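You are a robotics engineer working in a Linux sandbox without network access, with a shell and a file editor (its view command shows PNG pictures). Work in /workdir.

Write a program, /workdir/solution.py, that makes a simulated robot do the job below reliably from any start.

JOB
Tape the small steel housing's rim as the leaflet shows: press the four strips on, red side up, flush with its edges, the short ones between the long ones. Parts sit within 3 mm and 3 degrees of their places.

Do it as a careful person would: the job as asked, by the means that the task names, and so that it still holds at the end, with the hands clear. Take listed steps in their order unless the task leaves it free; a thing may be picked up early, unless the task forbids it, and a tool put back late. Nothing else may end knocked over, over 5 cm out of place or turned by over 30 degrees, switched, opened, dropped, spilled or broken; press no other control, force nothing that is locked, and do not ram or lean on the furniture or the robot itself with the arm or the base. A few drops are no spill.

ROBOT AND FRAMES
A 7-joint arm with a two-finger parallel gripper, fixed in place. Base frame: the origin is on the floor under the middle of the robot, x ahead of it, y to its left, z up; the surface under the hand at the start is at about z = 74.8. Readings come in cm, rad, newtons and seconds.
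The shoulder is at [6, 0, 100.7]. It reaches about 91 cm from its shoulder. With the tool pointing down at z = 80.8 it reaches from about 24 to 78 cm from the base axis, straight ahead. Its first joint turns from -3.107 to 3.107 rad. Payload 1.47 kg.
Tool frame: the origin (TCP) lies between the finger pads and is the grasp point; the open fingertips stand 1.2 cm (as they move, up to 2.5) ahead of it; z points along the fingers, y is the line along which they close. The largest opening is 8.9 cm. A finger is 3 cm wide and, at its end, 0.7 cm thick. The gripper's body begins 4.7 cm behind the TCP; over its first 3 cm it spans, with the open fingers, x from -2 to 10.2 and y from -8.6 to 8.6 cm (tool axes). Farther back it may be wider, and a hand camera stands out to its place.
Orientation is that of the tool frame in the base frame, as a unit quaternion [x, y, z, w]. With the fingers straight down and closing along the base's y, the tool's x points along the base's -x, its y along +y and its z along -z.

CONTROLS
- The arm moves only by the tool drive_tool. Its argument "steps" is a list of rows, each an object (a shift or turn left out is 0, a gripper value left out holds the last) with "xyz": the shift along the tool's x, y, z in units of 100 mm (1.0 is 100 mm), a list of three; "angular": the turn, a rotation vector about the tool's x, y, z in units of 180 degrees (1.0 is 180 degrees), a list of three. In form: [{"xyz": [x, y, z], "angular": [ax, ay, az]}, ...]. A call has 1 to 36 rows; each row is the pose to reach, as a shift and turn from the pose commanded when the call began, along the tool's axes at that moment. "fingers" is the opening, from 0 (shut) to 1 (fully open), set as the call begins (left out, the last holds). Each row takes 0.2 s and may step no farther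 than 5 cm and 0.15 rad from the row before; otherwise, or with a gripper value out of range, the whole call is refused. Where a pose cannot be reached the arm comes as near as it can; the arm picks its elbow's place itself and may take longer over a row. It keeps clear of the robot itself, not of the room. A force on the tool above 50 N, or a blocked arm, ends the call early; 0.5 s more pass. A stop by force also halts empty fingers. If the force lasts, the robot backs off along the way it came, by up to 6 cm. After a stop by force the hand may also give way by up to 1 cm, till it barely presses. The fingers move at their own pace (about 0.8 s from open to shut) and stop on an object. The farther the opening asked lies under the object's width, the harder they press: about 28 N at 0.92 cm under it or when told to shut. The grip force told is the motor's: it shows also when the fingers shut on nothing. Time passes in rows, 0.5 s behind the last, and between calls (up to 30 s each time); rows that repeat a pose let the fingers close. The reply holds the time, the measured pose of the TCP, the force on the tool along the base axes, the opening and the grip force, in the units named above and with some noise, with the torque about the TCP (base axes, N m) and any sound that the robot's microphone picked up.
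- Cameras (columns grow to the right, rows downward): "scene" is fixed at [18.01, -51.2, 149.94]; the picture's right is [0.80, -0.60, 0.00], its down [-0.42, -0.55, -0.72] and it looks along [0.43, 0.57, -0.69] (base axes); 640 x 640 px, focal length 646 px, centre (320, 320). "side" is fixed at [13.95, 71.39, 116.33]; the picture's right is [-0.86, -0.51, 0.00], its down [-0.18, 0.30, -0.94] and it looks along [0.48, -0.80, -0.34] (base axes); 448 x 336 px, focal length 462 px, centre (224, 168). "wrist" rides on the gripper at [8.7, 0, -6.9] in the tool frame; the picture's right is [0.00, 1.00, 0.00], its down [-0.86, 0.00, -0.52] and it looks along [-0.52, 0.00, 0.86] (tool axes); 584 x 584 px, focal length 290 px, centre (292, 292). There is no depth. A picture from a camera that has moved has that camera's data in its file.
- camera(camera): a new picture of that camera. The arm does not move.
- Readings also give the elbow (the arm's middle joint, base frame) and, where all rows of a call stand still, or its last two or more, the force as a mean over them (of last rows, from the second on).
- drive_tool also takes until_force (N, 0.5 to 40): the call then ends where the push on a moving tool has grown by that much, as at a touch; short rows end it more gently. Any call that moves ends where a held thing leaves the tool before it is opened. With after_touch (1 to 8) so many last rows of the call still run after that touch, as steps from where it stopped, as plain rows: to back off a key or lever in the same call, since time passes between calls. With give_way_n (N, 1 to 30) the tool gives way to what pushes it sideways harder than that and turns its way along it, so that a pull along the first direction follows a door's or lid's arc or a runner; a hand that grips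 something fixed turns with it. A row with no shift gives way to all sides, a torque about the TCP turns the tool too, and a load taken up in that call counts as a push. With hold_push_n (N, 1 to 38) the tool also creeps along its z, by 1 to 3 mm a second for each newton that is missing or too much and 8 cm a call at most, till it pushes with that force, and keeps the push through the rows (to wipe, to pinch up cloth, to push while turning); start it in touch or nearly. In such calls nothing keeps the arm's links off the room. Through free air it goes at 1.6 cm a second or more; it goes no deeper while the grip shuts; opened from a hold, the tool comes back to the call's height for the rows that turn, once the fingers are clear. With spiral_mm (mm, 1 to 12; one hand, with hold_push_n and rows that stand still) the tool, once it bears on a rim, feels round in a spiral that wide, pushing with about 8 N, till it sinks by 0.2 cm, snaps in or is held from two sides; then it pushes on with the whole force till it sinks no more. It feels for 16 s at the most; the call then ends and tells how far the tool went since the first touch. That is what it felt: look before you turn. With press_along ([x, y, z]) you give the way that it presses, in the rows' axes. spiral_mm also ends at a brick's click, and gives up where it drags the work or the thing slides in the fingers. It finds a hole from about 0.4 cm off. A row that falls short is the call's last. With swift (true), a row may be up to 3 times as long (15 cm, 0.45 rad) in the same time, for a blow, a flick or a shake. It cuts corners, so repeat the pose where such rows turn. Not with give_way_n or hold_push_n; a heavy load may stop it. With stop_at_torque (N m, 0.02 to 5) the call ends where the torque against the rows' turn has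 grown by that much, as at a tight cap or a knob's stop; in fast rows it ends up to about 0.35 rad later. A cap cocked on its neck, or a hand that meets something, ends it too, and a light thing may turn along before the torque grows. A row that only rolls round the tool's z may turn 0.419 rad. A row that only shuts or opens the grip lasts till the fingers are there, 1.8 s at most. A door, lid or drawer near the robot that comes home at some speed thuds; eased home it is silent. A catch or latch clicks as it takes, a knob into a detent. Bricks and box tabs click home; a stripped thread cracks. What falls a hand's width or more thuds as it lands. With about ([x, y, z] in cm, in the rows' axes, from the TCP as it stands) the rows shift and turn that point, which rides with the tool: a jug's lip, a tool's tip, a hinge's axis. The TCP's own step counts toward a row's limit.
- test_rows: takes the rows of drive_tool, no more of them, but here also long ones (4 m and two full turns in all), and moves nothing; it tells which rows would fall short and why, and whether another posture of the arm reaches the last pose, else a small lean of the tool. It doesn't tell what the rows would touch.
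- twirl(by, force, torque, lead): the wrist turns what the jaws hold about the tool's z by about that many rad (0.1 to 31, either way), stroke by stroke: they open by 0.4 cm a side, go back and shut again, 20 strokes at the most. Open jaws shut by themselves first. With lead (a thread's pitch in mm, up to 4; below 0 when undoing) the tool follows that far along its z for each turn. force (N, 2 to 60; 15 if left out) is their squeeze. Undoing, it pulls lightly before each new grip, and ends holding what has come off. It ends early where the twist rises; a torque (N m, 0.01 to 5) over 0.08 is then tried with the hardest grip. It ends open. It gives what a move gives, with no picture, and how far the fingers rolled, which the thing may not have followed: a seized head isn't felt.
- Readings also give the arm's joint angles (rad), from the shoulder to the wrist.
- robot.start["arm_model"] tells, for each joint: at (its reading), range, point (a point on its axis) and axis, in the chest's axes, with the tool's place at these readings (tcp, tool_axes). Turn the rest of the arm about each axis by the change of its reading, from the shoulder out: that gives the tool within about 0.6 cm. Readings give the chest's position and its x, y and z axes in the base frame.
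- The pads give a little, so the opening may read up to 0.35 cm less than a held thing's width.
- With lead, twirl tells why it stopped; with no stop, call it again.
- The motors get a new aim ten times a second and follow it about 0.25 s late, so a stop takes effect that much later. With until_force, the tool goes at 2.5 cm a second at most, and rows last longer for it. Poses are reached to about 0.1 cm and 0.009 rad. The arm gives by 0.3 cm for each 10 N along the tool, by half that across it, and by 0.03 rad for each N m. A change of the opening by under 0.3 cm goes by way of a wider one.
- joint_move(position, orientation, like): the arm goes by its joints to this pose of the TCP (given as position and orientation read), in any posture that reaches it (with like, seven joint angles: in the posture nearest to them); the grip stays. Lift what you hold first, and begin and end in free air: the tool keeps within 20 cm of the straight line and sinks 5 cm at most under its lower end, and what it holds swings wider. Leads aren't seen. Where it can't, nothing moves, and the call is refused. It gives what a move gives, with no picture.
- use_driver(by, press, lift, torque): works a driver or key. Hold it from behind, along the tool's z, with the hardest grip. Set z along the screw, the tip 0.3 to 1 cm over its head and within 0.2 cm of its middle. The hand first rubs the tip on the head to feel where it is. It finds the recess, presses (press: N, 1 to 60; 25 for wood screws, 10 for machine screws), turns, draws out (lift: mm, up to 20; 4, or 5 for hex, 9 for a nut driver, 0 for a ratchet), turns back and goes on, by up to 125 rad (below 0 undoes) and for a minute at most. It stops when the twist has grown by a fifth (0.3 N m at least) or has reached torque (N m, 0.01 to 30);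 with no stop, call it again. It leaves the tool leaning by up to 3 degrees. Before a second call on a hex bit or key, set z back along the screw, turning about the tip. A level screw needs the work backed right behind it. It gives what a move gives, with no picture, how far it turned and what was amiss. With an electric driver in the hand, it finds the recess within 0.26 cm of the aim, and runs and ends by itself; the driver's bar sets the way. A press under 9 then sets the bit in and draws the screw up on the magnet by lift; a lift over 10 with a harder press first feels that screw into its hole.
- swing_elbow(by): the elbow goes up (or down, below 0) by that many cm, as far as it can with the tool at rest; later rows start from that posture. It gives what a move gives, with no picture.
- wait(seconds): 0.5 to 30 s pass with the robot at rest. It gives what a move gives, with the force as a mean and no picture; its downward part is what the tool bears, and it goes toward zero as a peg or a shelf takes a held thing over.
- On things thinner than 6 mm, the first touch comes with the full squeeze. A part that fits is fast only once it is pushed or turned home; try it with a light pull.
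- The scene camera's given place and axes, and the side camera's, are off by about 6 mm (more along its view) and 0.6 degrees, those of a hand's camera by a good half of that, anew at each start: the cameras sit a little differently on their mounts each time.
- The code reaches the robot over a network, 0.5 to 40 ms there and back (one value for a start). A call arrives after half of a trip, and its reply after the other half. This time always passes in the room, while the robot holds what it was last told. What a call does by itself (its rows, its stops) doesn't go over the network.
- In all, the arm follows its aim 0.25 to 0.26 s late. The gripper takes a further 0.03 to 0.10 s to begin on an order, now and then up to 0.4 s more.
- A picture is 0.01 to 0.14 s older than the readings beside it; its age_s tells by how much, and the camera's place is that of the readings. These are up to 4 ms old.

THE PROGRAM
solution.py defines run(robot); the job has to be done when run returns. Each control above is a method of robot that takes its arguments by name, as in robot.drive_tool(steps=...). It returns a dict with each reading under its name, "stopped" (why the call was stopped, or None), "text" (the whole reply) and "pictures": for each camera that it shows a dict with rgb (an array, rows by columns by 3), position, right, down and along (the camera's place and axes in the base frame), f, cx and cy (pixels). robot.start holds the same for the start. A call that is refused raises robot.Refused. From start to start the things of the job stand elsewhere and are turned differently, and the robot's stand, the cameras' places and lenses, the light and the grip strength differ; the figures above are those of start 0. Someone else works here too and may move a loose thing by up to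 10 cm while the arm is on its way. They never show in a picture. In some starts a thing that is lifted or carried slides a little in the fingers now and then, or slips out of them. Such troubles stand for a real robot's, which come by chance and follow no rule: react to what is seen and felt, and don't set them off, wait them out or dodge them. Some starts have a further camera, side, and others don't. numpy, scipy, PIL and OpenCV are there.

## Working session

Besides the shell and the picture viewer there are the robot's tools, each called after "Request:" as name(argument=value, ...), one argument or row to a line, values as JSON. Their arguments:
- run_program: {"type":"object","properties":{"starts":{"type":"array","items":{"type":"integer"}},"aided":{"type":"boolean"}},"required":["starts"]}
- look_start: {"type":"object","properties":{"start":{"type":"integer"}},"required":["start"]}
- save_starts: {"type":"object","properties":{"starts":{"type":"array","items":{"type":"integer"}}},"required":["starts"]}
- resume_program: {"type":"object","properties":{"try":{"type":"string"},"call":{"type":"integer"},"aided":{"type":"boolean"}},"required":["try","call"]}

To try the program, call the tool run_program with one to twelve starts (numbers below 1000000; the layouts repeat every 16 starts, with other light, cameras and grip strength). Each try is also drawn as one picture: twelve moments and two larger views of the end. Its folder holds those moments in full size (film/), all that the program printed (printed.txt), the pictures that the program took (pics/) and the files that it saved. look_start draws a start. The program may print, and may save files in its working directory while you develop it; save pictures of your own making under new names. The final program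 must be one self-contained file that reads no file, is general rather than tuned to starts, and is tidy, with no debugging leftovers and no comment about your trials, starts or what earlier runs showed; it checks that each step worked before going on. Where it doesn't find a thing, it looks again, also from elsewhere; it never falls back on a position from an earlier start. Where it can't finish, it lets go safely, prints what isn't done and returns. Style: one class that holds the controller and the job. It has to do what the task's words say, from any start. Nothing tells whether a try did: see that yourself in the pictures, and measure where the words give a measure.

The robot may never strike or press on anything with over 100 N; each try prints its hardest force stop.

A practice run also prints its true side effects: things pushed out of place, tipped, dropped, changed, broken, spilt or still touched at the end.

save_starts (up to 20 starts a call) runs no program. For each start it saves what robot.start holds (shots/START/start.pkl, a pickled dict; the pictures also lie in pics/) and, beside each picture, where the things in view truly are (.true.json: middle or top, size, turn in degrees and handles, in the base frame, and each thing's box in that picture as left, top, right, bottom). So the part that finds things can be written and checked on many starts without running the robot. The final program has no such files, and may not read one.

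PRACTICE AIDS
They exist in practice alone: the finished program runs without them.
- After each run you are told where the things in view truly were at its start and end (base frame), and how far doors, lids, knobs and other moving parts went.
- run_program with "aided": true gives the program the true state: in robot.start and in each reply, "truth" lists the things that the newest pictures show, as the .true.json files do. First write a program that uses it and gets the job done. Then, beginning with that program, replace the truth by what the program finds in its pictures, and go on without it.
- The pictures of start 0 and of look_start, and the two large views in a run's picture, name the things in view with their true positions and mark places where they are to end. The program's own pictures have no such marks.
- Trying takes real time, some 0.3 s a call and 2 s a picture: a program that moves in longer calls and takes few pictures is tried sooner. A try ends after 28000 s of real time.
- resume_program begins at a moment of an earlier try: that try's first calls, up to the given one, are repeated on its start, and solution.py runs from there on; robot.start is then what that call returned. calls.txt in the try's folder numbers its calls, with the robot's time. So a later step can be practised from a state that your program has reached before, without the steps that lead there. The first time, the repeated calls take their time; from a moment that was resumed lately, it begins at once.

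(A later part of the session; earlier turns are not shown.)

```bash
cd /workdir; ls; ls dev; wc dev/core.py dev/spy.py; cat dev/core.py
```

```text
all_scene.png
all_wrist.png
dev
leaf.png
m.py
pics
runs
shots
solution.py
start0
v.png
core.py
core_v1.py
e1.py
e10.py
e11.py
e12.py
e13.py
e14.py
e15.py
e16.py
e17.py
e2.py
e20.py
e21.py
e22.py
e23.py
e24.py
e25.py
e26.py
e27.py
e28.py
e29.py
e3.py
e30.py
e31.py
e4.py
e5.py
e6.py
e7.py
e8.py
e9.py
geo.py
lib.py
mk.sh
mont.py
qs.py
skip.py
spy.py
t_dbg.py
t_find.py
t_fit.py
t_seg.py
t_spot.py
t_strip.py
  856  5016 44785 dev/core.py
   71   269  4456 dev/spy.py
  927  5285 49241 total
"""Tape the rim of the small steel housing: two long foam strips, then two short ones between them."""
from types import SimpleNamespace

import cv2
import numpy as np
from scipy.ndimage import map_coordinates
from scipy.optimize import least_squares
from scipy.spatial.transform import Rotation

UP = np.array([0., 0., 1.])
TABLE = 74.8
HALF = np.array([12., 8.])
RIM = 2.
DEPTH = 8.2
LONG, SHORT, WIDE, THICK = 23.8, 11.4, 1.9, .2
ATTEMPTS = 20
LINKS = {LONG: 7, SHORT: 5}
SHOULDER = np.array([6., 0., 100.7])
LENS = np.array([8.7, 0., -6.9])
TIP, PAD, SPAN = 2.5, 1.5, 8.9
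OPEN, SHUT, TIGHT, DEEP, SLACK, STUB, NIP = 3., 1.45, 1.2, 1.4, 1.1, .8, np.radians(15)
HAND = np.array([(x, y, z) for xs, ys, zs in (
    ((-1.6, 0, 1.6), (-3.4, 3.4), (0, -2)), ((-1.8, 1.8), (-5, -3, 3, 5), (-2.5, -4.7)),
    ((-2.5, 0, 2.5), (-6.5, -3, 0, 3, 6.5), (-5.2, -8)), ((-5.5, 0, 5.5), (-6, 0, 6), (-10, -16, -22, -28)),
    ((5, 8, 10.4), (-2.8, 0, 2.8), (-4.7, -9))) for x in xs for y in ys for z in zs], float)
PLACES = (('near long strip', LONG, (0., -7.), 0.), ('far long strip', LONG, (0., 7.), 0.),
          ('left short strip', SHORT, (-11., 0.), np.pi / 2), ('right short strip', SHORT, (11., 0.), np.pi / 2))


def turn(vector):
    return Rotation.from_rotvec(vector).as_matrix()


def upright(heading, pitch=0.):
    x = np.array([np.cos(heading), np.sin(heading), 0.])
    return np.column_stack([x, np.cross(x, UP), -UP]) @ turn([0., pitch, 0.])


def wrap(angle):
    return (angle + np.pi) % (2 * np.pi) - np.pi


class Taper:
    def __init__(self, robot):
        self.robot = robot
        self.position = None
        self.note(robot.start)
        self.mount = np.zeros(6)
        self.housing = None
        self.carrying = False
        self.floor = .8 - DEPTH
        self.taped, self.bumps, self.nipped = [], [], []
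        self.hints, self.racked = {LONG: [], SHORT: []}, {LONG: [], SHORT: []}

    def note(self, reply):
        self.reply, self.before = reply, self.position
        self.position = np.array(reply['position'], float)
        self.axes = Rotation.from_quat(reply['orientation']).as_matrix()

    @staticmethod
    def heading(axes):
        return np.arctan2(axes[0, 1], -axes[1, 1])

    @staticmethod
    def reaches(position, axes):
        wrist = position - 24.7 * axes[:, 2] - SHOULDER
        along = wrist @ axes[:, 2]
        across = np.linalg.norm(wrist - along * axes[:, 2])
        return np.hypot(across - 7.6, along) < 63.7 and np.hypot(*position[:2]) > 27

    def within_reach(self, position, axes):
        inward = (SHOULDER - position) * [1, 1, 0]
        for share in np.arange(0, .4, .01):
            if self.reaches(position + share * inward, axes):
                return position + share * inward
        return position

    def follow(self, poses, **options):
        rows = [{'xyz': (self.axes.T @ (position - self.position) / 10).tolist(),
                 'angular': (Rotation.from_matrix(self.axes.T @ axes).as_rotvec() / np.pi).tolist()}
                for position, axes in poses]
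        self.note(self.robot.drive_tool(steps=rows, **options))
        return self.reply['stopped']

    def move(self, position, axes=None, step=3., **options):
        axes = self.axes if axes is None else axes
        while True:
            swing = self.heading(axes) - self.heading(self.axes)
            tilt = Rotation.from_matrix((turn(swing * UP) @ self.axes).T @ axes).as_rotvec()
            way = position - self.position
            count = 1 + int(max(np.linalg.norm(way) / step, (abs(swing) + np.linalg.norm(tilt)) / .12))
            poses = [(self.position + share * way, turn(share * swing * UP) @ self.axes @ turn(share * tilt))
                     for share in np.arange(1, min(count, 35) + 1) / count]
            stopped = self.follow(poses + poses[-1:], **options)
            if stopped or count <= 35 or np.linalg.norm(self.position - poses[-1][0]) > 1:
                return stopped

    def travel(self, position, axes=None, step=3.):
        axes = self.axes if axes is None else axes
        for _ in range(3):
            stopped = self.move(position, axes, step)
            if self.carrying and not self.holding():
                raise RuntimeError('the strip slipped out of the fingers')
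            if np.linalg.norm(self.position - position) < 1:
                return
            if stopped and 'left the tool' not in stopped:
                break
        raise RuntimeError('the hand did not get to where it was sent')

    def settle(self, position, axes, slack=.06):
        for _ in range(8):
            error = abs(self.axes.T @ (position - self.position)) / [1.3, 1, 2]
            twist = abs(Rotation.from_matrix(self.axes.T @ axes).as_rotvec()) / [2, 3, 1]
            if error.max() < slack and twist.max() < slack / 18:
                return
            self.travel(position, axes)

    def touch(self, way, step=.1):
        start = self.position
        for _ in range(3):
            if not self.move(start + way, step=step, until_force=3.):
                return False
            before = self.position
            if self.move(before + way * .3 / np.linalg.norm(way), step=.1, until_force=3.):
                return True
        return True

    def rise(self, height=4.):
        gap = self.housing[2] + height - self.corner(self.position, self.axes)[2]
        if gap > .5:
            self.travel(self.position + min(gap, 6) * UP, step=1.5)
        if gap > 6.5:
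            self.travel(self.within_reach(self.position + (gap - 6) * UP, self.axes), step=1.5)

    @staticmethod
    def corner(position, axes):
        return position + axes @ [-PAD * np.sign(axes[2, 0]), 0., TIP]

    def holding(self):
        return self.reply['gripper_force'] > 2 and self.reply['width'] > WIDE - .35

    def fingers(self, width):
        self.note(self.robot.drive_tool(steps=[{}] * 3, fingers=width / SPAN))

    def home(self, position, heading):
        bearing = np.arctan2(position[1], position[0])
        self.note(self.robot.joint_move(
            position=position.tolist(), orientation=Rotation.from_matrix(upright(heading)).as_quat().tolist(),
            like=[bearing, .2, 0., 1.8, 0., 1.2, bearing - heading]))

    def view(self, picture):
        return SimpleNamespace(
            rgb=picture['rgb'], eye=np.array(picture['position'], float), focal=picture['f'],
            axes=np.column_stack([picture['right'], picture['down'], picture['along']]),
            centre=np.array([picture['cx'], picture['cy']]) - .5, tool=(self.position, self.axes))

    def snap(self):
        return self.view(self.robot.camera(camera='wrist')['pictures']['wrist'])

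    def viewpoint(self, target, heading, height, aside, pitches):
        level = upright(heading)
        eye = height * (UP + .21 * level[:, 0]) + aside * level[:, 1]
        leans = [(roll, pitch) for pitch in pitches for roll in (0, -.2, .2, -.4, .4)]
        poses = []
        for roll, pitch in leans:
            axes = level @ turn([0, pitch, 0]) @ turn([roll, 0, 0])
            if abs(np.arctan2(aside, height) - roll) < .55:
                poses.append((target + turn(pitch * level[:, 1]) @ eye - axes @ LENS, axes))
        return next((pose for pose in poses if self.reaches(*pose) and self.clearance(*pose) > 3), poses[0])

    def look(self, target, heading, height, asides=(-.3, 0., .3)):
        height = max(height, self.housing[2] + 17 - target[2])
        outward = np.sign(upright(heading)[:, 1] @ (target - SHOULDER))
        for shift in (0, .1, .2, .3, .4):
            poses = [self.viewpoint(target, heading, height, (aside - shift * outward) * height,
                                    (-.28, .28, -.15, .15, 0) if 0 < k < len(asides) - 1 else (0, .15, -.15, .3, -.3))
                     for k, aside in enumerate(asides)]
            if all(self.reaches(*pose) for pose in poses):
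                break
        self.rise()
        views = []
        if np.linalg.norm(poses[-1][0] - self.position) < np.linalg.norm(poses[0][0] - self.position):
            poses.reverse()
        for position, axes in poses:
            self.travel(self.within_reach(position, axes), axes)
            views.append(self.snap())
        return views

    def camera(self, view, mount=None):
        mount = self.mount if mount is None else mount
        return view.eye + view.axes @ mount[:3], view.axes @ turn(mount[3:])

    def project(self, view, points, mount=None):
        eye, axes = self.camera(view, mount)
        local = (points - eye) @ axes
        return view.centre + view.focal * local[..., :2] / np.maximum(local[..., 2:], .1)

    def finger_row(self, view):
        position, axes = view.tool
        return self.project(view, position + axes @ [PAD + .5, 0., TIP])[1]

    def trace(self, view, image, outline, reach):
        points, tangents, outward = outline
        at = self.project(view, points)
        along = self.project(view, points + .05 * tangents) - at
        along /= np.linalg.norm(along, axis=1, keepdims=True) + 1e-9
        normal = along[:, ::-1] * [1, -1]
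        spread = np.sum((self.project(view, points + .05 * outward) - at) * normal, axis=1) / .05
        normal *= np.sign(spread)[:, None]
        limit = np.maximum(reach * abs(spread), 2.)
        offsets = np.arange(-np.ceil(min(limit.max(), 30)) - 1.5, np.ceil(min(limit.max(), 30)) + 2, .5)
        grid = (at[:, None, None] + offsets[:, None, None] * normal[:, None, None]
                + np.arange(-2, 3)[:, None] * along[:, None, None])
        profile = cv2.remap(image, grid.reshape(len(at), -1, 2).astype(np.float32), None, cv2.INTER_CUBIC,
                            borderMode=cv2.BORDER_REPLICATE)
        profile = profile.reshape(len(at), len(offsets), 5, -1).mean(axis=2)
        fall = profile[:, :-2] - profile[:, 2:]
        fall = fall[..., 0] if image.ndim == 2 else np.linalg.norm(fall, axis=2)
        offsets = offsets[2:-2]
        before, here, after = fall[:, :-2], fall[:, 1:-1], fall[:, 2:]
        peaks = (here >= before) & (here > after) & (here > 4) & (abs(offsets) <= limit[:, None])
        merit = peaks * np.sqrt(abs(here)) * (1 - .6 * (offsets / limit[:, None]) ** 2)
        pick = np.arange(len(at)), merit.argmax(axis=1)
        bend = np.minimum((before - 2 * here + after)[pick], -1e-6)
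        shift = offsets[pick[1]] + .25 * (before - after)[pick] / bend
        seen = (at > 4).all(axis=1) & (at[:, 0] < image.shape[1] - 4) & (at[:, 1] < self.finger_row(view))
        return SimpleNamespace(pixel=at + shift[:, None] * normal, normal=normal, shift=shift, seen=seen,
                               found=seen & peaks[pick], strength=here[pick])

    def errors(self, views, edges, points, reach, bloom, mount=None):
        errors = np.concatenate([np.sum((self.project(view, points, mount) - edge.pixel) * edge.normal, 1)[edge.found]
                                 for view, edge in zip(views, edges)]) + bloom
        scale = .3 + 3 * reach
        return np.sign(errors) * scale * np.sqrt(np.log1p((errors / scale) ** 2))

    @staticmethod
    def rim_outline(housing):
        rows = []
        for half, side in ((HALF, 1), (HALF - RIM, -1)):
            for axis in (0, 1):
                tangent, outward = np.eye(3)[axis], np.eye(3)[1 - axis]
                rows += [(run * tangent + sign * half[1 - axis] * outward, tangent, side * sign * outward)
                         for sign in (-1, 1) for run in np.linspace(.6 - half[axis], half[axis] - .6, 24)]
        points, tangents, outward = np.array(rows).transpose(1, 0, 2) @ turn(housing[3] * UP).T
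        return points + housing[:3], tangents, outward

    def fit_housing(self, views, housing, reaches, height=None):
        images = [cv2.GaussianBlur(view.rgb.astype(np.float32), (0, 0), .7) for view in views]
        for reach in reaches:
            edges = [self.trace(view, image, self.rim_outline(housing), reach) for view, image in zip(views, images)]

            def misfit(values):
                points = self.rim_outline(values[:4])[0]
                return np.r_[self.errors(views, edges, points, reach, values[10], values[4:10]),
                             values[4:] / [.3, .3, .6, .005, .005, .005, .3],
                             0 if height is None else 500 * (values[2] - height)]

            values = least_squares(misfit, np.r_[housing, self.mount, 0], x_scale='jac', max_nfev=20).x
            housing, self.mount = values[:4], values[4:10]
        edges = [self.trace(view, image, self.rim_outline(housing), .1) for view, image in zip(views, images)]
        agree = sum(np.sum(edge.found & (abs(edge.shift) < 1.2)) for edge in edges)
        return housing, agree / max(1, sum(edge.seen.sum() for edge in edges))

    def local(self, points):
        return (points - self.housing[:3]) @ turn(self.housing[3] * UP)

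    def world(self, points):
        return self.housing[:3] + np.asarray(points, float) @ turn(self.housing[3] * UP).T

    def hidden(self, view, points):
        eye, points = self.local(self.camera(view)[0]), self.local(points)
        way = (eye - points) * (np.maximum(-points[:, 2], 0) / (eye[2] - points[:, 2]))[:, None]
        over = [(abs(points + share * way)[:, :2] < HALF + .1).all(axis=1) for share in np.linspace(0, 1, 8)]
        through = (abs(points + way)[:, :2] < HALF - RIM - .1).all(axis=1)
        return (points[:, 2] < -.4) & np.any(over, axis=0) & ~(over[0] & through)

    def mark_red(self, view):
        red, green, blue = cv2.GaussianBlur(view.rgb.astype(np.float32), (0, 0), .7).transpose(2, 0, 1)
        mask = red - np.maximum(green, blue) > .3 * (red + 20)
        glare = ~mask & (red > green - 12) & (red > (np.percentile(red[mask], 60) if mask.any() else 255))
        blind = cv2.morphologyEx(glare.astype(np.uint8), cv2.MORPH_OPEN, np.ones((5, 5)))
        blind[int(self.finger_row(view)):] = 1
        for place in self.taped:
            box = np.array([(-1, -1, 1), (1, -1, 1), (1, 1, 1), (-1, 1, 1)]) * [place.length / 2 + .3, 1.25, THICK]
            corners = self.project(view, place.centre + box @ turn(place.heading * UP).T)
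            cv2.fillConvexPoly(blind, np.round(corners).astype(np.int32), 1)
        mask = cv2.morphologyEx((mask | (blind > 0)).astype(np.uint8), cv2.MORPH_CLOSE, np.ones((5, 5)))
        view.redness = red - green
        view.core = np.where(blind, -1, cv2.distanceTransform(mask, cv2.DIST_L2, 3))

    def core_at(self, view, points):
< truncated lines 351-626 >
...k([np.interp(arcs, knots, nodes[:, k]) for k in range(3)])

    def plan_grip(self, strip):
        arcs, spine = self.spine(strip)
        roll = strip.shape[4] * (abs(strip.shape[4]) > .15)
        plane = turn(strip.shape[3] * UP) @ turn([roll, 0, 0])
        tips = np.array([(x, y, TIP) for x in (-PAD, 0, PAD) for y in (-2.3, -1, 1, 2.3)])
        bearing = np.arctan2(strip.shape[1], strip.shape[0])
        best = np.inf, None
        for flip in (0., np.pi):
            for pitch in np.radians([0, -10, 10, -20, 20, -30, 30]):
                axes = plane @ upright(flip, pitch)
                if abs(self.heading(axes) - bearing) > 2.5:
                    continue
                for arc, point in zip(arcs[10:-10:5], spine[10:-10:5]):
                    position = point - TIP * axes[:, 2] - (DEEP - PAD * abs(np.sin(pitch))) * plane[:, 2]
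                    feet = position + tips @ axes.T
                    raised = position + max(0, np.max(self.ground(feet) - feet[:, 2])) * plane[:, 2]
                    depth = self.grip_depth(spine, raised, axes)
                    cost = (4 * max(0, DEEP - .15 - depth) + .1 * abs(arc) + abs(pitch)
                            + .1 * abs(self.heading(axes) - self.heading(self.axes)))
                    if (depth > .55 and cost < best[0] and self.reaches(raised + 5 * UP, axes)
                            and self.clearance(raised, axes) > .3):
                        best = cost, SimpleNamespace(position=raised, axes=axes, up=plane[:, 2], depth=depth,
                                                     spare=min(.9, np.linalg.norm(raised - position)))
        return best[1]

    @staticmethod
    def grip_depth(spine, position, axes):
        local = (spine - position) @ axes
        depths = np.sort(TIP - local[(abs(local[:, 0]) < PAD) & (local[:, 2] > -1.5), 2])
        return depths[-8] if len(depths) >= 12 else 0.

    def pick(self, strip):
        arcs, spine = self.spine(strip)
        self.floor = -DEPTH + (.8 if self.local(spine)[:, 2].min() > .6 - DEPTH else .05)
        for _ in range(4):
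            grip = self.plan_grip(strip)
            if grip is None:
                return self.peel(strip)
            hover = grip.position + (grip.depth + 1.5) * grip.up
            self.approach(hover, grip.axes, grip.up)
            self.touch(grip.position - grip.spare * grip.up - self.position, step=.15)
            if self.grip_depth(spine, self.position, self.axes) > max(.55, grip.depth - .35):
                break
            self.bumps += [self.position + self.axes @ [x, y, TIP] for x in (-1, 1) for y in (-1.8, 1.8)]
            self.travel(hover, step=1.)
        else:
            raise RuntimeError('something keeps the fingers from the strip')
        self.shut(SHUT)
        local = (spine - self.position) @ self.axes
        inside = np.flatnonzero((abs(local[:, 0]) < PAD) & (local[:, 2] < TIP) & (local[:, 2] > -1.5))
        sign = np.sign(local[inside[-1], 0] - local[inside[0], 0])
        inside = inside[::int(sign)]
        if not self.among(strip, self.racked[strip.length], .3):
            self.draw(self.position + np.arange(0, .35 * strip.length, .1)[:, None] * UP)
        return SimpleNamespace(points=local[inside] * [1, 0, 1], arcs=sign * arcs[inside], length=strip.length, droop=.55)

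    def shut(self, width, **options):
        self.note(self.robot.drive_tool(steps=[{}] * 4, fingers=width / SPAN, **options))
        if not self.holding():
            raise RuntimeError('the fingers did not catch the strip')
        self.carrying = True

    def approach(self, hover, axes, up=UP):
        self.rise()
        above = hover + max(0, self.housing[2] + 3 - self.corner(hover, axes)[2]) * up
        self.travel(self.within_reach(above, axes), axes)
        self.travel(hover, axes, step=2.)
        self.settle(hover, axes, slack=.15)

    def plan_nip(self, strip):
        nodes, links, _ = self.chain(strip)
        best = np.inf, None
        for joint, inward in ((nodes[1], links[0]), (nodes[-2], -links[-1])):
            for heading in wrap(strip.shape[3] + np.array([0, np.pi])):
                forward = upright(heading)[:, 0] * np.sign(upright(heading)[:, 0] @ inward)
                axes = turn(-NIP * np.cross(forward, UP)) @ upright(heading)
                position = joint - STUB * inward - THICK * UP - self.corner(np.zeros(3), axes)
                poses = [self.bent((position, axes), joint, forward, *step)
                         for step in self.ruck_steps(strip.length)[::1 if strip.length == LONG else 3]]
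                room = min(self.clearance(*pose) for pose in poses)
                cost = (2 * abs(inward[2]) + max(0, 1.5 - room) + .1 * abs(heading - self.heading(self.axes))
                        + 9 * (abs(heading - np.arctan2(joint[1], joint[0])) > 2.5) + self.tries(joint))
                if cost < best[0] and room > .2 and all(self.reaches(*pose) for pose in poses):
                    best = cost, (position, axes, forward)
        if best[1] is None:
            raise LookupError('it lies where the fingers cannot get at it')
        return best[1]

    def tries(self, point):
        return sum(np.linalg.norm(point - other) < 3 for other in self.nipped)

    @staticmethod
    def ruck_steps(length):
        free = (LINKS[length] + 1) // 2 * length / LINKS[length]
        height = .57 * free
        run = free - np.sqrt((free - .37) ** 2 - height ** 2)
        return np.array([(run, height, 0), (run + .1, .9 * height, .65), (.7 * SLACK + .3 * run, .45 * height, .6),
                         (SLACK, .25, 0)])

    @staticmethod
    def bent(pose, joint, forward, run, height, tilt):
        swing = turn(tilt * np.cross(forward, UP))
        return joint + run * forward + height * UP + swing @ (pose[0] - joint), swing @ pose[1]

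    def draw(self, path):
        for _ in range(len(path) // 30 + 10):
            ahead = path[abs(path[:, 2] - self.position[2]).argmin():][:37]
            if len(ahead) < 4:
                return
            self.follow([(self.position + point - ahead[0], self.axes) for point in ahead[1:]], until_force=10.)
            if not self.holding():
                raise RuntimeError('the strip slipped out of the fingers')
        raise RuntimeError('the strip does not come off')

    def peel(self, strip):
        position, axes, forward = self.plan_nip(strip)
        self.approach(position + 1.2 * UP, axes)
        self.settle(position + 1.2 * UP, axes, slack=.11)
        corner = self.corner(position, axes)
        if abs(self.local(corner)[2]) < .5:
            self.move(position - (self.local(corner)[2] + .03) * UP, axes, step=.1, until_force=3.)
        elif not self.touch(-2.4 * UP, step=.15):
            raise RuntimeError('the strip does not lie where it was seen')
        self.nipped.append(corner)
        self.shut(TIGHT, give_way_n=1.)
        start, nip = (self.position, self.axes), self.corner(self.position, self.axes)
        steps = self.ruck_steps(strip.length)
        run, height, _ = steps[0]
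        shares = np.linspace(0, 1, int(height / .05))[:, None]
        self.draw(self.position + shares * (height * UP + run * np.sin(np.pi / 2 * shares) * forward))
        if strip.length == SHORT:
            along, runs = upright(self.heading(axes))[:, 0], np.array([-.3, .3])
            arc = (nip - corner - (SHORT / 2 - SHORT / LINKS[SHORT] + STUB) * forward) @ along
            points = self.corner(np.zeros(3), axes) + THICK * UP + runs[:, None] * along
            return SimpleNamespace(points=points @ axes, arcs=arc + runs, length=SHORT, droop=0.)
        self.follow([self.bent(start, nip + STUB * forward, forward, *(before + (after - before) * k / count))
                     for before, after, count in zip(steps, steps[1:], (6, 3, 6)) for k in range(1, count + 1)])
        self.touch(-.6 * UP)
        self.release()
        return None

    def release(self):
        self.carrying = False
        self.fingers(OPEN + .4)
        self.move(self.position + 3 * UP, step=1.)
        self.fingers(OPEN)

    def plan_lay(self, hold, place):
        side = -np.sign(hold.arcs.mean()) or 1.
        end = -1 if side > 0 else 0
        chord = side * (hold.points[-1] - hold.points[0])
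        best = np.inf, None
        for heading in wrap(place.heading + np.array([0, np.pi])):
            for pitch in np.radians(np.arange(-40, 41, 5)):
                axes = upright(heading, pitch)
                forward = upright(heading)[:, 0]
                slope = np.arctan2(-(axes @ chord)[2], side * (axes @ chord) @ forward)
                lift = -self.corner(np.zeros(3), axes)[2]
                outlet = axes @ hold.points[end]
                bow = (lift + outlet[2] - THICK) * np.tan(max(slope, 0) / 2)
                position = place.centre + (hold.arcs[end] - outlet @ forward + side * bow) * forward + lift * UP
                cost = (abs(pitch) + 3 * max(0, slope - hold.droop, -slope - .05 * (hold.droop > 0)) + .2 * abs(heading - self.heading(self.axes))
                        + 9 * (abs(heading - np.arctan2(position[1], position[0])) > 2.5))
                if cost < best[0] and self.reaches(position + 6 * UP, axes) and self.clearance(position, axes) > .5:
                    best = cost, (position, axes, side * forward)
        if best[1] is None:
            raise LookupError('its place is out of reach')
        return best[1]

    def carry(self, hold, place):
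        position, axes, tail = self.plan_lay(hold, place)
        longer = hold.length / 2 + abs(hold.arcs.mean())
        hang = longer * min(.95, .15 + longer / 22)
        slack = min(2.6 * abs(hold.arcs.mean()), hang ** 2 / longer * .75)
        top = 1.
        if np.linalg.norm((position - self.position)[:2]) < 2.5 and abs(self.heading(axes) - self.heading(self.axes)) < .15:
            top = np.clip((self.position[2] - position[2] - .7) / hang, .3, 1)
        else:
            self.rise(hang + 1.5)
            level = self.position[2]
            start = position + slack * tail + (hang + 1.5) * UP
            for point in self.detour(start, place):
                self.travel(self.within_reach(np.r_[point[:2], level], self.axes), step=2.)
            self.travel(self.within_reach(start, axes), axes, step=2.)
        self.follow([(self.within_reach(position + slack * share ** 2 * tail + (.7 + share * hang) * UP, axes), axes)
                     for share in np.linspace(top, 0, 6 + int(1.2 * hang))])
        self.travel(position + .25 * UP, axes)
        self.settle(position + .25 * UP, axes)
        self.release()

    def detour(self, goal, place):
        here, there = self.local(self.position), self.local(goal)
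        lane = -HALF[1] - 8
        line = here + np.linspace(0, .9, 30)[:, None] * (there - here)
        if not (abs(line[:, :2]) < HALF - RIM + [0, .5]).all(axis=1).any() or (abs(here[:2]) < HALF + 2).all():
            return []
        if place.length == LONG:
            return [self.world([u, lane, 0]) for u in (here[0], there[0])] if there[1] < 0 else []
        out = np.sign(there[0]) * (HALF[0] + 6)
        return [self.world([u, v, 0]) for u, v in ((here[0] * .9, lane), (out, lane), (out, -4))]

    def inspect(self, place):
        views = self.look(place.centre, self.facing(place.heading), 8 + .85 * place.length, (-.2, .2))
        for view in views:
            self.mark_red(view)
        guess = SimpleNamespace(length=place.length, shape=np.r_[
            place.centre + THICK * UP, place.heading, np.zeros(LINKS[place.length] + 1)])
        strip = self.fit_strip(views, guess, (.6, .4, .25, .15))
        nodes = (self.chain(strip)[0] - place.centre) @ turn(place.heading * UP)
        off = max(abs(nodes[:, 1]).max(), abs(nodes[0, 0] + nodes[-1, 0]) / 2)
        self.seen = nodes, strip.match
        return off if strip.match > .7 else np.inf

    def press(self, place):
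        axes = upright(self.facing(place.heading))
        count = LINKS[place.length]
        runs = (np.arange(count) - (count - 1) / 2) * place.length / count
        spots = [place.centre + run * axes[:, 0] + (TIP + THICK) * UP
                 for run in np.r_[runs[count // 2:], runs[count // 2 - 1::-1]]]
        self.fingers(.5)
        self.approach(spots[0] + 1.5 * UP, axes)
        for spot in spots:
            self.travel(spot + 1.3 * UP, axes)
            self.move(spot + .1 * UP, axes, step=.4)
            for _ in range(4):
                self.note(self.robot.drive_tool(steps=[{}] * 4, hold_push_n=20., give_way_n=2.))
                if self.reply['force'][2] > 16:
                    break
            else:
                raise RuntimeError('the fingers did not come to bear on the strip')
            self.travel(self.position + 1.6 * UP)
        self.fingers(OPEN)

    def lay(self, place):
        hints, allowed = self.hints[place.length], .2
        for _ in range(ATTEMPTS):
            try:
                hold = self.pick(self.find_strip(place.length))
                if hold is None:
                    continue
                self.carry(hold, place)
                hints[-1] = place.centre, place.heading, 12 + .8 * place.length
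                if self.inspect(place) < allowed:
                    hints.pop()
                    return
                allowed = min(allowed + .03, .28)
                print(f'{place.name}: it is not flush with the rim; laying it again')
            except RuntimeError as trouble:
                print(f'{place.name}: {trouble}; trying again')
                if self.carrying:
                    back = (self.before - self.position)[:2]
                    spot = self.position[:2] + back * min(1, 6 / (np.linalg.norm(back) + .01))
                    hints.append((np.r_[spot, self.housing[2] - 6], self.heading(self.axes), 34.))
                self.let_go()
        raise LookupError('too many attempts failed')

    def tape(self, place):
        self.lay(place)
        self.taped.append(place)
        for _ in range(3):
            try:
                return self.press(place)
            except RuntimeError as trouble:
                print(f'{place.name}: {trouble}; pressing again')
                self.let_go()
        raise LookupError('it could not be pressed on')

    def let_go(self):
        if self.carrying and self.holding():
            self.move(np.r_[self.position[:2], self.housing[2] - DEPTH], step=.4, until_force=4.)
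        self.release()

    def run(self):
        self.fingers(OPEN)
        self.find_housing()
        for name, length, centre, heading in PLACES:
            place = SimpleNamespace(name=name, length=length, centre=self.world([*centre, 0]),
                                    heading=self.housing[3] + heading)
            try:
                self.tape(place)
            except LookupError as trouble:
                print(f'not done: the {name}, because {trouble}')
                self.let_go()
        self.rise(15)


def run(robot):
    Taper(robot).run()
```

```bash
cd /workdir; cat dev/spy.py; ls runs | tail -20
```

```text
import pickle, time, builtins
def print(*a): builtins.print(*a); log('      >>',*a)
def log(*a): builtins.print(*a,file=open('log.txt','a'))
np.set_printoptions(precision=2,suppress=True,linewidth=200)
class Spy:
    def __init__(s,r): s.r=r; s.start=r.start; s.truth=r.start.get('truth'); s.t=0; s.n=0
    def __getattr__(s,n):
        f=getattr(s.r,n)
        def g(**k):
            d=f(**k); s.n+=1; s.t=d.get('time_s',s.t)
            if n=='camera': s.truth=d.get('truth')
            open('replies.txt','a').write(f'--- {s.n} {n} {str(k)[:150]}\n'+d['text']+'\n')
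            if 'out of reach' in d['text']: log('   !! reach',s.n,d['position'],d['text'][-200:])
            if d.get('stopped') and 'as much as was asked' not in d['stopped'] and 'row 2: the held' not in d['stopped']: log('   !!',s.n,s.t,d['stopped'][:70],d['position'])
            return d
        return g
class Dev(Taper):
    def say(s,*a): log(f'[{s.robot.n} {s.robot.t:.0f}s]',*a)
    def true(s,key,near):
        ts=[t for t in s.robot.truth or [] if key in t['name']]
        return min(ts,key=lambda t:np.linalg.norm(np.array(t['centre'][:2])-near[:2])) if ts else None
    def inhand(s,tag):
        if s.robot.truth is None: return
        s.snap(); t=s.true('strip',s.position)
        if t: s.say('  hand',tag,'rel',np.array(t['centre'])-s.position+[0,0,TIP],t['yaw'],t['tilt'],np.array(t['foot_top_z'])-s.position[2]+TIP,s.reply['width'],s.reply['gripper_force'])
    def find_housing(s):
        Taper.find_housing(s); s.say('housing',s.housing[:3],np.degrees(s.housing[3]).round(2),s.mount[:3])
    def look(s,*a,**k):
        v=Taper.look(s,*a,**k); s.lastviews=v; return v
    def find_strips(s,views,spot):
        S=Taper.find_strips(s,views,spot)
        pickle.dump(dict(views=[{k:v for k,v in vars(v).items() if k not in('core','redness')} for v in views],spot=spot,housing=s.housing,mount=s.mount,taped=[vars(p) for p in s.taped],truth=s.robot.truth),open(f'f_{s.robot.n:03d}.pkl','wb'))
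        s.say('find at',s.local(spot),[(x.length,round(float(x.match),2),round(float(x.share),2)) for x in S]); return S
    def find_strip(s,length):
        x=Taper.find_strip(s,length); s.say('strip',s.local(x.shape[:3]),np.degrees(x.shape[3:]).round(0)); return x
    def pick(s,strip):
        h=Taper.pick(s,strip)
        if h is None: return
        s.say('picked arcs',h.arcs[[0,-1]],'depth',TIP-h.points[[0,-1],2],'head',np.degrees(s.heading(s.axes)).round(0),s.reply['width'],s.reply['gripper_force']); return h
    def settle(s,p,R,slack=.06):
        n=s.robot.n; Taper.settle(s,p,R,slack)
        if slack<.1: s.say('  settled',s.robot.n-n,s.position-p,np.degrees(Rotation.from_matrix(s.axes@R.T).as_rotvec())); s.inhand('low')
    def detour(s,goal,place):
        s.inhand('lifted'); return Taper.detour(s,goal,place)
    def follow(s,poses,**k):
        if s.carrying and len(poses)>5 and poses[-1][0][2]<poses[0][0][2]-1 and not k: s.inhand('over')
        return Taper.follow(s,poses,**k)
    def let_go(s):
        if s.carrying:
            s.say('DROP at',s.local(s.position),'holding',s.holding()); s.robot.camera(camera='scene')
            for t in s.robot.truth or []:
                if 'strip' in t['name'] and np.linalg.norm(np.array(t['centre'])[:2]-s.position[:2])<16: s.say('    ',t['name'][:5],s.local(np.array(t['centre'])),t['yaw'],t['tilt'],t['foot_top_z'])
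        Taper.let_go(s)
    def rel(s,place):
        t=s.true('strip',place.centre); h=s.true('housing',place.centre)
        if t and h: return (np.array(t['centre'])-h['centre']-(place.centre-s.housing[:3]))[:2],t['yaw'],t['foot_top_z'],h['centre'][:2]
    def inspect(s,place):
        r=Taper.inspect(s,place); n=s.seen[0]; R=turn(place.heading*UP); e=R@np.r_[(n[0,0]+n[-1,0])/2,n[:,1].mean(),0]
        s.say('INSPECT',place.name,round(r,2),'seen',e[:2],'yaw',np.degrees((n[-1,1]-n[0,1])/place.length).round(1),'top',n[:,2].max().round(2),'m',round(s.seen[1],2),'true',s.rel(place)); return r
    def peel(s,strip):
        s.say('  peel'); return Taper.peel(s,strip)
def run(robot):
    h=Dev(Spy(robot)); h.run()
    if h.robot.truth:
        h.look(h.housing[:3],0,26,[0.])
        for p in h.taped: h.say('END',p.name,h.rel(p))
def resumed(robot,f,cls=None):
    h=(cls or Dev)(Spy(robot)); d=pickle.load(open('/workdir/runs/'+f,'rb')); h.housing=d['housing']; h.mount=d['mount']; h.taped=[SimpleNamespace(**p) for p in d['taped']]
    h.spot=d['spot']; return h
026_start7
027_start9
028_start9
029_start9
030_start9
031_start9
032_start9
033_start9
034_start7
035_start9
036_start7
037_start3
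038_start3
039_start3
040_start3
041_start3
042_start3
043_start3
044_start3
045_start9
```

```bash
cd /workdir; sed -n 268,560p dev/core.py
```

```text
        return self.housing[:3] + np.asarray(points, float) @ turn(self.housing[3] * UP).T

    def hidden(self, view, points):
        eye, points = self.local(self.camera(view)[0]), self.local(points)
        way = (eye - points) * (np.maximum(-points[:, 2], 0) / (eye[2] - points[:, 2]))[:, None]
        over = [(abs(points + share * way)[:, :2] < HALF + .1).all(axis=1) for share in np.linspace(0, 1, 8)]
        through = (abs(points + way)[:, :2] < HALF - RIM - .1).all(axis=1)
        return (points[:, 2] < -.4) & np.any(over, axis=0) & ~(over[0] & through)

    def mark_red(self, view):
        red, green, blue = cv2.GaussianBlur(view.rgb.astype(np.float32), (0, 0), .7).transpose(2, 0, 1)
        mask = red - np.maximum(green, blue) > .3 * (red + 20)
        glare = ~mask & (red > green - 12) & (red > (np.percentile(red[mask], 60) if mask.any() else 255))
        blind = cv2.morphologyEx(glare.astype(np.uint8), cv2.MORPH_OPEN, np.ones((5, 5)))
        blind[int(self.finger_row(view)):] = 1
        for place in self.taped:
            box = np.array([(-1, -1, 1), (1, -1, 1), (1, 1, 1), (-1, 1, 1)]) * [place.length / 2 + .3, 1.25, THICK]
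            corners = self.project(view, place.centre + box @ turn(place.heading * UP).T)
            cv2.fillConvexPoly(blind, np.round(corners).astype(np.int32), 1)
        mask = cv2.morphologyEx((mask | (blind > 0)).astype(np.uint8), cv2.MORPH_CLOSE, np.ones((5, 5)))
        view.redness = red - green
        view.core = np.where(blind, -1, cv2.distanceTransform(mask, cv2.DIST_L2, 3))

    def core_at(self, view, points):
        return map_coordinates(view.core, self.project(view, points)[:, ::-1].T, order=0, cval=-1.)

    @staticmethod
    def chain(strip):
        heading, roll, slopes = strip.shape[3], strip.shape[4], strip.shape[5:]
        axes = turn(heading * UP) @ turn([roll, 0, 0])
        links = np.cos(slopes)[:, None] * axes[:, 0] + np.sin(slopes)[:, None] * axes[:, 2]
        nodes = np.vstack([np.zeros(3), np.cumsum(links, axis=0)]) * strip.length / len(links)
        return nodes - nodes[len(links) // 2:][:2].mean(axis=0) + strip.shape[:3], links, axes[:, 1]

    def strip_outline(self, strip):
        nodes, links, side = self.chain(strip)
        spine = np.concatenate([nodes[:-1] + share * np.diff(nodes, axis=0) for share in (.15, .38, .62, .85)])
        tips = np.concatenate([nodes[[0, -1]] + share * WIDE * side for share in (-.25, 0, .25)])
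        points = np.vstack([spine + side * WIDE / 2, spine - side * WIDE / 2, tips])
        tangents = np.vstack([np.tile(links, (8, 1)), np.tile(side, (6, 1))])
        outward = np.vstack([np.repeat([side, -side], len(spine), axis=0), np.tile([-links[0], links[-1]], (3, 1))])
        return points, tangents, outward

    def fit_strip(self, views, strip, reaches=(.9, .6, .3, .15)):
        def outlines(reach):
            outline = self.strip_outline(strip)
            edges = [self.trace(view, view.redness, outline, reach) for view in views]
            for view, edge in zip(views, edges):
                edge.seen &= ~self.hidden(view, outline[0]) & (self.core_at(view, outline[0] - .5 * outline[2]) >= 0)
                edge.found &= edge.seen & (edge.strength > 10)
            return edges

        for reach in reaches:
            edges, before = outlines(reach), strip.shape

            def misfit(values):
                points = self.strip_outline(SimpleNamespace(length=strip.length, shape=values[:-1]))[0]
                return np.r_[self.errors(views, edges, points, reach, values[-1]), values[-1] / .3, 5 * values[4],
                             2 * np.diff(values[5:-1]), .5 * (values[:-1] - before)]

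            shape = least_squares(misfit, np.r_[before, 0], x_scale='jac', max_nfev=12).x[:-1]
            strip = SimpleNamespace(length=strip.length, shape=shape)
        edges = outlines(.1)
        good = np.array([edge.found & (abs(edge.shift) < 1.5) for edge in edges])
        seen = np.array([edge.seen for edge in edges])
        ends = [(good[:, end::2].sum(), seen[:, end::2].sum()) for end in (-6, -5)]
        strip.match = min([good.sum() / max(seen.sum(), 1)] + [(hit + 2) / (count + 2) + .3 for hit, count in ends])
        strip.share = np.mean(good.sum(axis=0) >= min(2, len(views)))
        strip.ends = [hit > 1 for hit, _ in ends]
        strip.sure = all(strip.ends) and min(strip.share, strip.match) > .85
        return strip

    def red_depth(self, views, points):
        depths = []
        for view in views:
            eye, axes = self.camera(view)
            depth = self.core_at(view, points) * abs((points - eye) @ axes[:, 2]) / view.focal
            depths.append(np.where((depth < 0) | self.hidden(view, points), np.nan, depth))
        return np.array(depths)

    def red_points(self, views, spot):
        levels = self.housing[2] + np.arange(-DEPTH - 1.5, 4.5, .3)
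        grid = np.arange(-24, 24.1, .4)
        points = np.stack(np.meshgrid(grid + spot[0], grid + spot[1], levels), axis=-1).reshape(-1, 3)
        points = points[(self.local(points)[:, 1] < HALF[1] + 6) | (np.hypot(*points.T[:2]) < 74)]
        points = points[sum(self.core_at(view, points) > 1 for view in views) >= 2]
        depths = self.red_depth(views, points)
        depth = np.nan_to_num(depths, nan=9).min(axis=0)
        keep = (depth > .35) & (np.isfinite(depths).sum(axis=0) >= 2)
        return points[keep], np.minimum(depth[keep], 1) ** 3

    @staticmethod
    def densest_run(points, weights):
        best = 0, None
        for heading in np.radians(np.arange(0, 180, 3)):
            plan = points @ turn(heading * UP)
            cells = ((plan - plan.min(axis=0))[:, :2] / [1, .4]).astype(int)
            density = np.zeros(cells.max(axis=0) + 1)
            np.add.at(density, tuple(cells.T), weights)
            density = cv2.blur(np.sqrt(density), (3, 13), borderType=cv2.BORDER_CONSTANT)
            if density.max() > best[0]:
                best = density.max(), cells - np.unravel_index(density.argmax(), density.shape)
        cells = best[1]
        band = abs(cells[:, 1]) <= 3
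        filled = np.unique(cells[band, 0])
        runs = np.split(filled, np.flatnonzero(np.diff(filled) > 4) + 1)
        return band & np.isin(cells[:, 0], min(runs, key=lambda run: abs(run).min()))

    def guesses(self, views, points, weights):
        flat = np.r_[np.linalg.eigh(np.cov(points[:, :2].T, aweights=weights))[1][:, -1], 0]
        axis = np.linalg.eigh(np.cov(points.T, aweights=weights ** 2))[1][:, -1]
        bins = np.floor(points @ axis * np.sign(axis @ flat) / 1.5)
        slices = [bins == k for k in np.unique(bins)]
        slices = [part for part in slices if weights[part].sum() > .25 * weights.sum() / len(slices)]
        if len(slices) < 3:
            return []
        spine = np.array([np.average(points[part], axis=0, weights=weights[part] ** 2) for part in slices])
        spine[1:-1] = (spine[:-2] + 2 * spine[1:-1] + spine[2:]) / 4
        outs = spine[[0, -1]] - spine[[2, -3]]
        outs *= 20 / np.linalg.norm(outs, axis=1, keepdims=True)
        spine = np.vstack([spine[0] + outs[0], spine, spine[-1] + outs[1]])
        arc = np.r_[0, np.cumsum(np.linalg.norm(np.diff(spine, axis=0), axis=1))]
        spine = np.column_stack([np.interp(np.arange(0, arc[-1], .1), arc, spine[:, k]) for k in range(3)])
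        votes = np.nansum(np.sign(self.red_depth(views, spine) - .02), axis=0) / len(views)
        votes -= .02 * (spine[:, 2] < self.housing[2] - DEPTH - 1)
        windows = [(np.convolve(votes, np.ones(round(length * 10)), 'valid'), length) for length in (LONG, SHORT)]
        strips = []
        for sums, length in windows:
            if sums.max() > .6 * max(sums.max() for sums, _ in windows):
                nodes = spine[(sums.argmax() + np.linspace(0, length * 10 - 1, LINKS[length] + 1)).astype(int)]
                links = np.diff(nodes, axis=0)
                strips.append(SimpleNamespace(length=length, shape=np.r_[
                    nodes[len(links) // 2:][:2].mean(axis=0), np.arctan2(flat[1], flat[0]), 0,
                    np.arctan2(links[:, 2], links @ flat)]))
        return strips

    def find_strips(self, views, spot):
        for view in views:
            self.mark_red(view)
        points, weights = self.red_points(views, spot)
        strips = []
        for _ in range(6):
            if len(points) < 30:
                break
            run = self.densest_run(points, weights)
            if run.sum() > 20:
                fits = [self.fit_strip(views, guess) for guess in self.guesses(views, points[run], weights[run])]
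                fits = [fit for fit in fits if fit.match > .75 and fit.share > .45]
                strips += sorted(fits, key=lambda fit: -fit.match - .3 * fit.share)[:1]
            points, weights = points[~run], weights[~run]
        return strips

    def spot_housing(self, view):
        cell, size, pad, level = .33, 300, 55, TABLE + 8
        image = cv2.GaussianBlur(cv2.cvtColor(view.rgb, cv2.COLOR_RGB2LAB).astype(np.float32), (0, 0), 1.2)
        lens = np.array([[view.focal, 0, view.centre[0]], [0, view.focal, view.centre[1]], [0, 0, 1]]) @ view.axes.T
        scales = np.exp(np.arange(-.3, .3, .025))
        scales = scales[abs((view.eye[2] - level) * (1 - 1 / scales)) < 6]
        best = 0, None
        for heading in np.radians(np.arange(0, 180, 4)):
            steps = cell * turn(heading * UP)[:, :2]
            origin = [55., 0., level] - steps @ [size / 2, size / 2] - view.eye
            plan = cv2.warpPerspective(image, lens @ np.c_[steps, origin], (size, size),
                                       flags=cv2.INTER_LINEAR | cv2.WARP_INVERSE_MAP, borderValue=(np.nan,) * 3)
            lines = []
            for half, flat in zip(HALF, (plan, plan.transpose(1, 0, 2))):
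                edge = np.linalg.norm(cv2.blur(np.nan_to_num(flat[2:] - flat[:-2]), (7, 1)), axis=2)
                edge = cv2.blur(edge / (edge + 8), (int(1.8 * (half - RIM) / cell) | 1, 1))
                lines.append(np.pad(edge, ((pad + 1, pad + 1), (0, 0))))
            for scale in scales:
                sides = []
                for axis in (0, 1):
                    for sign in (-1, 1):
                        outer, inner, between = (
                            lines[axis][pad + sign * round((HALF[1 - axis] - inset) * scale / cell):][:size]
                            for inset in (0, RIM, RIM / 2))
                        side = np.sqrt(abs(outer * inner)) - between
                        sides.append(side.T if axis else side)
                score = np.mean(sides, axis=0) + np.min(sides, axis=0)
                if score.max() > best[0]:
                    cells = np.unravel_index(score.argmax(), score.shape)[::-1]
                    best = score.max(), np.r_[view.eye + (origin + steps @ cells) / scale, heading]
        return best[1] if best[0] > .7 else None

    def housing_views(self):
        yield from (self.view(self.robot.start['pictures'][name]) for name in ('scene', 'wrist'))
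        for position in ((52., 0.), (48., -22.), (48., 22.), (36., 0.)):
            self.home(np.r_[position, TABLE + 35], 0.)
            yield self.view(self.robot.camera(camera='scene')['pictures']['scene'])
            yield self.snap()

    def facing(self, heading, near=None):
        near = self.heading(self.axes) if near is None else near
        bearing = np.arctan2(self.housing[1], self.housing[0])
        return min(wrap(heading + np.array([0, np.pi])),
                   key=lambda option: abs(option - near) + 9 * (abs(option - bearing) > 2.2))

    def find_housing(self):
        for view in self.housing_views():
            self.housing = self.spot_housing(view)
            if self.housing is None:
                continue
            self.housing[3] -= np.pi * (self.local(SHOULDER)[1] > 0)
            across = self.facing(self.housing[3] + np.pi / 2, 0.)
            self.home(self.within_reach(np.r_[self.housing[:2], TABLE + 32], upright(across)), across)
            views = self.look(self.housing[:3], across, 26., [0.])
            closer = self.spot_housing(views[0])
            if closer is None:
                continue
            closer[3] -= np.pi * round((closer[3] - self.housing[3]) / np.pi)
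            self.housing, match = self.fit_housing(views, closer, (1., .6, .3))
            if match < .6:
                continue
            views += self.look(self.housing[:3], across - np.pi / 2, 32., [.2])
            views += self.look(self.housing[:3] + 5 * upright(across)[:, 1], across - np.pi / 2, 17., [-.1])
            height = self.feel_rim(across)
            views += self.look(self.housing[:3] - 5 * upright(across)[:, 1], across + np.pi / 2, 17., [-.1])
            views += self.look(self.housing[:3], across + np.pi / 2, 32., [.2])
            self.housing, match = self.fit_housing(views, self.housing, (.9, .5, .25, .12, .1), height)
            if match > .75 and height is not None:
                return
            self.mount = np.zeros(6)
        raise RuntimeError('the housing was not found')

    def feel_rim(self, heading):
        self.fingers(.5)
        self.travel(self.world([0, RIM / 2 - HALF[1], TIP + 5]), upright(heading))
        self.travel(self.position - 3 * UP)
        touched = self.touch(-4 * UP, step=.15)
        height = self.position[2] - TIP
        self.travel(self.position + 4 * UP)
        self.fingers(OPEN)
        return height if touched else None

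    def stations(self, length):
        while self.hints[length]:
            yield self.hints[length].pop()
        side = -1 if length == LONG else 1
        spots = [self.world([side * u, v, -4]) for u, v in ((27, 2), (-27, 2), (0, -18), (0, 0), (25, -20), (-25, -20))]
        for heading, height in ((self.housing[3], 33.), (self.housing[3] + np.pi / 2, 27.)):
            yield from ((spot, heading, height) for spot in spots)

    def find_strip(self, length):
        doubted, fallback = [], None
        for spot, heading, height in self.stations(length):
            for _ in range(3):
                views = self.look(spot, self.facing(heading), height)
                strips = [strip for strip in self.find_strips(views, spot) if strip.length == length or not strip.sure]
                strips = [strip for strip in strips if strip.sure or not self.among(strip, doubted, 1.)]
                if not strips:
                    break
                strips.sort(key=lambda strip: (self.among(strip, self.racked[length], 1.5), not strip.sure,
                                               np.hypot(*strip.shape[:2])))
                strip = strips[0]
                if strip.sure:
                    return self.remember(strip, strips)
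                doubted.append(strip)
                if strip.length == length and strip.share > .6 and any(strip.ends):
                    fallback = strip
                spot, heading, height = self.station(strip, length)
            if fallback is not None:
                return self.remember(fallback, [fallback])
        raise LookupError('it is nowhere to be seen')

    def remember(self, strip, strips):
        strips = [other for other in strips if other.length == strip.length]
        if not self.racked[strip.length]:
            self.racked[strip.length] = strips
            self.hints[strip.length] += [self.station(other, strip.length) for other in strips
                                         if not self.among(other, [strip], 1.5)]
        self.hints[strip.length].append(self.station(strip, strip.length))
        return strip

    def station(self, strip, length):
        return self.chain(strip)[0].mean(axis=0), strip.shape[3], 12 + .8 * length

    @staticmethod
    def among(strip, others, distance):
        return any(np.linalg.norm(other.shape[:3] - strip.shape[:3]) < distance for other in others)

    def ground(self, points):
        local = self.local(points)
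        beyond = (abs(local[..., :2]) - HALF).max(axis=-1)
        height = np.select([beyond < -RIM - .3, beyond < .3, beyond < 2.8], [1.4 - DEPTH, .2, 1.2 - DEPTH], self.floor)
        height = np.maximum(height, np.where(abs(local[..., 0]) < 34, 1.4 * (local[..., 1] - HALF[1] - 4.5), 0) - DEPTH)
        height += self.housing[2]
        for bump in self.bumps:
            near = np.linalg.norm(points[..., :2] - bump[:2], axis=-1) < 1.2
            height = np.where(near, np.maximum(height, bump[2]), height)
        return height

    def clearance(self, position, axes):
        points = position + HAND @ axes.T
```

```bash
cd /workdir; sed -n 560,575p dev/core.py; cat dev/core.py dev/spy.py > solution.py; python -c "import solution"
```

```text
        points = position + HAND @ axes.T
        return np.min(points[:, 2] - self.ground(points))

    def spine(self, strip):
        nodes = self.chain(strip)[0]
        arcs = np.arange(-strip.length / 2, strip.length / 2 + .01, .1)
        knots = np.linspace(-strip.length / 2, strip.length / 2, len(nodes))
        return arcs, np.column_stack([np.interp(arcs, knots, nodes[:, k]) for k in range(3)])

    def plan_grip(self, strip):
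        arcs, spine = self.spine(strip)
        roll = strip.shape[4] * (abs(strip.shape[4]) > .15)
        plane = turn(strip.shape[3] * UP) @ turn([roll, 0, 0])
        tips = np.array([(x, y, TIP) for x in (-PAD, 0, PAD) for y in (-2.3, -1, 1, 2.3)])
        bearing = np.arctan2(strip.shape[1], strip.shape[0])
        best = np.inf, None
```

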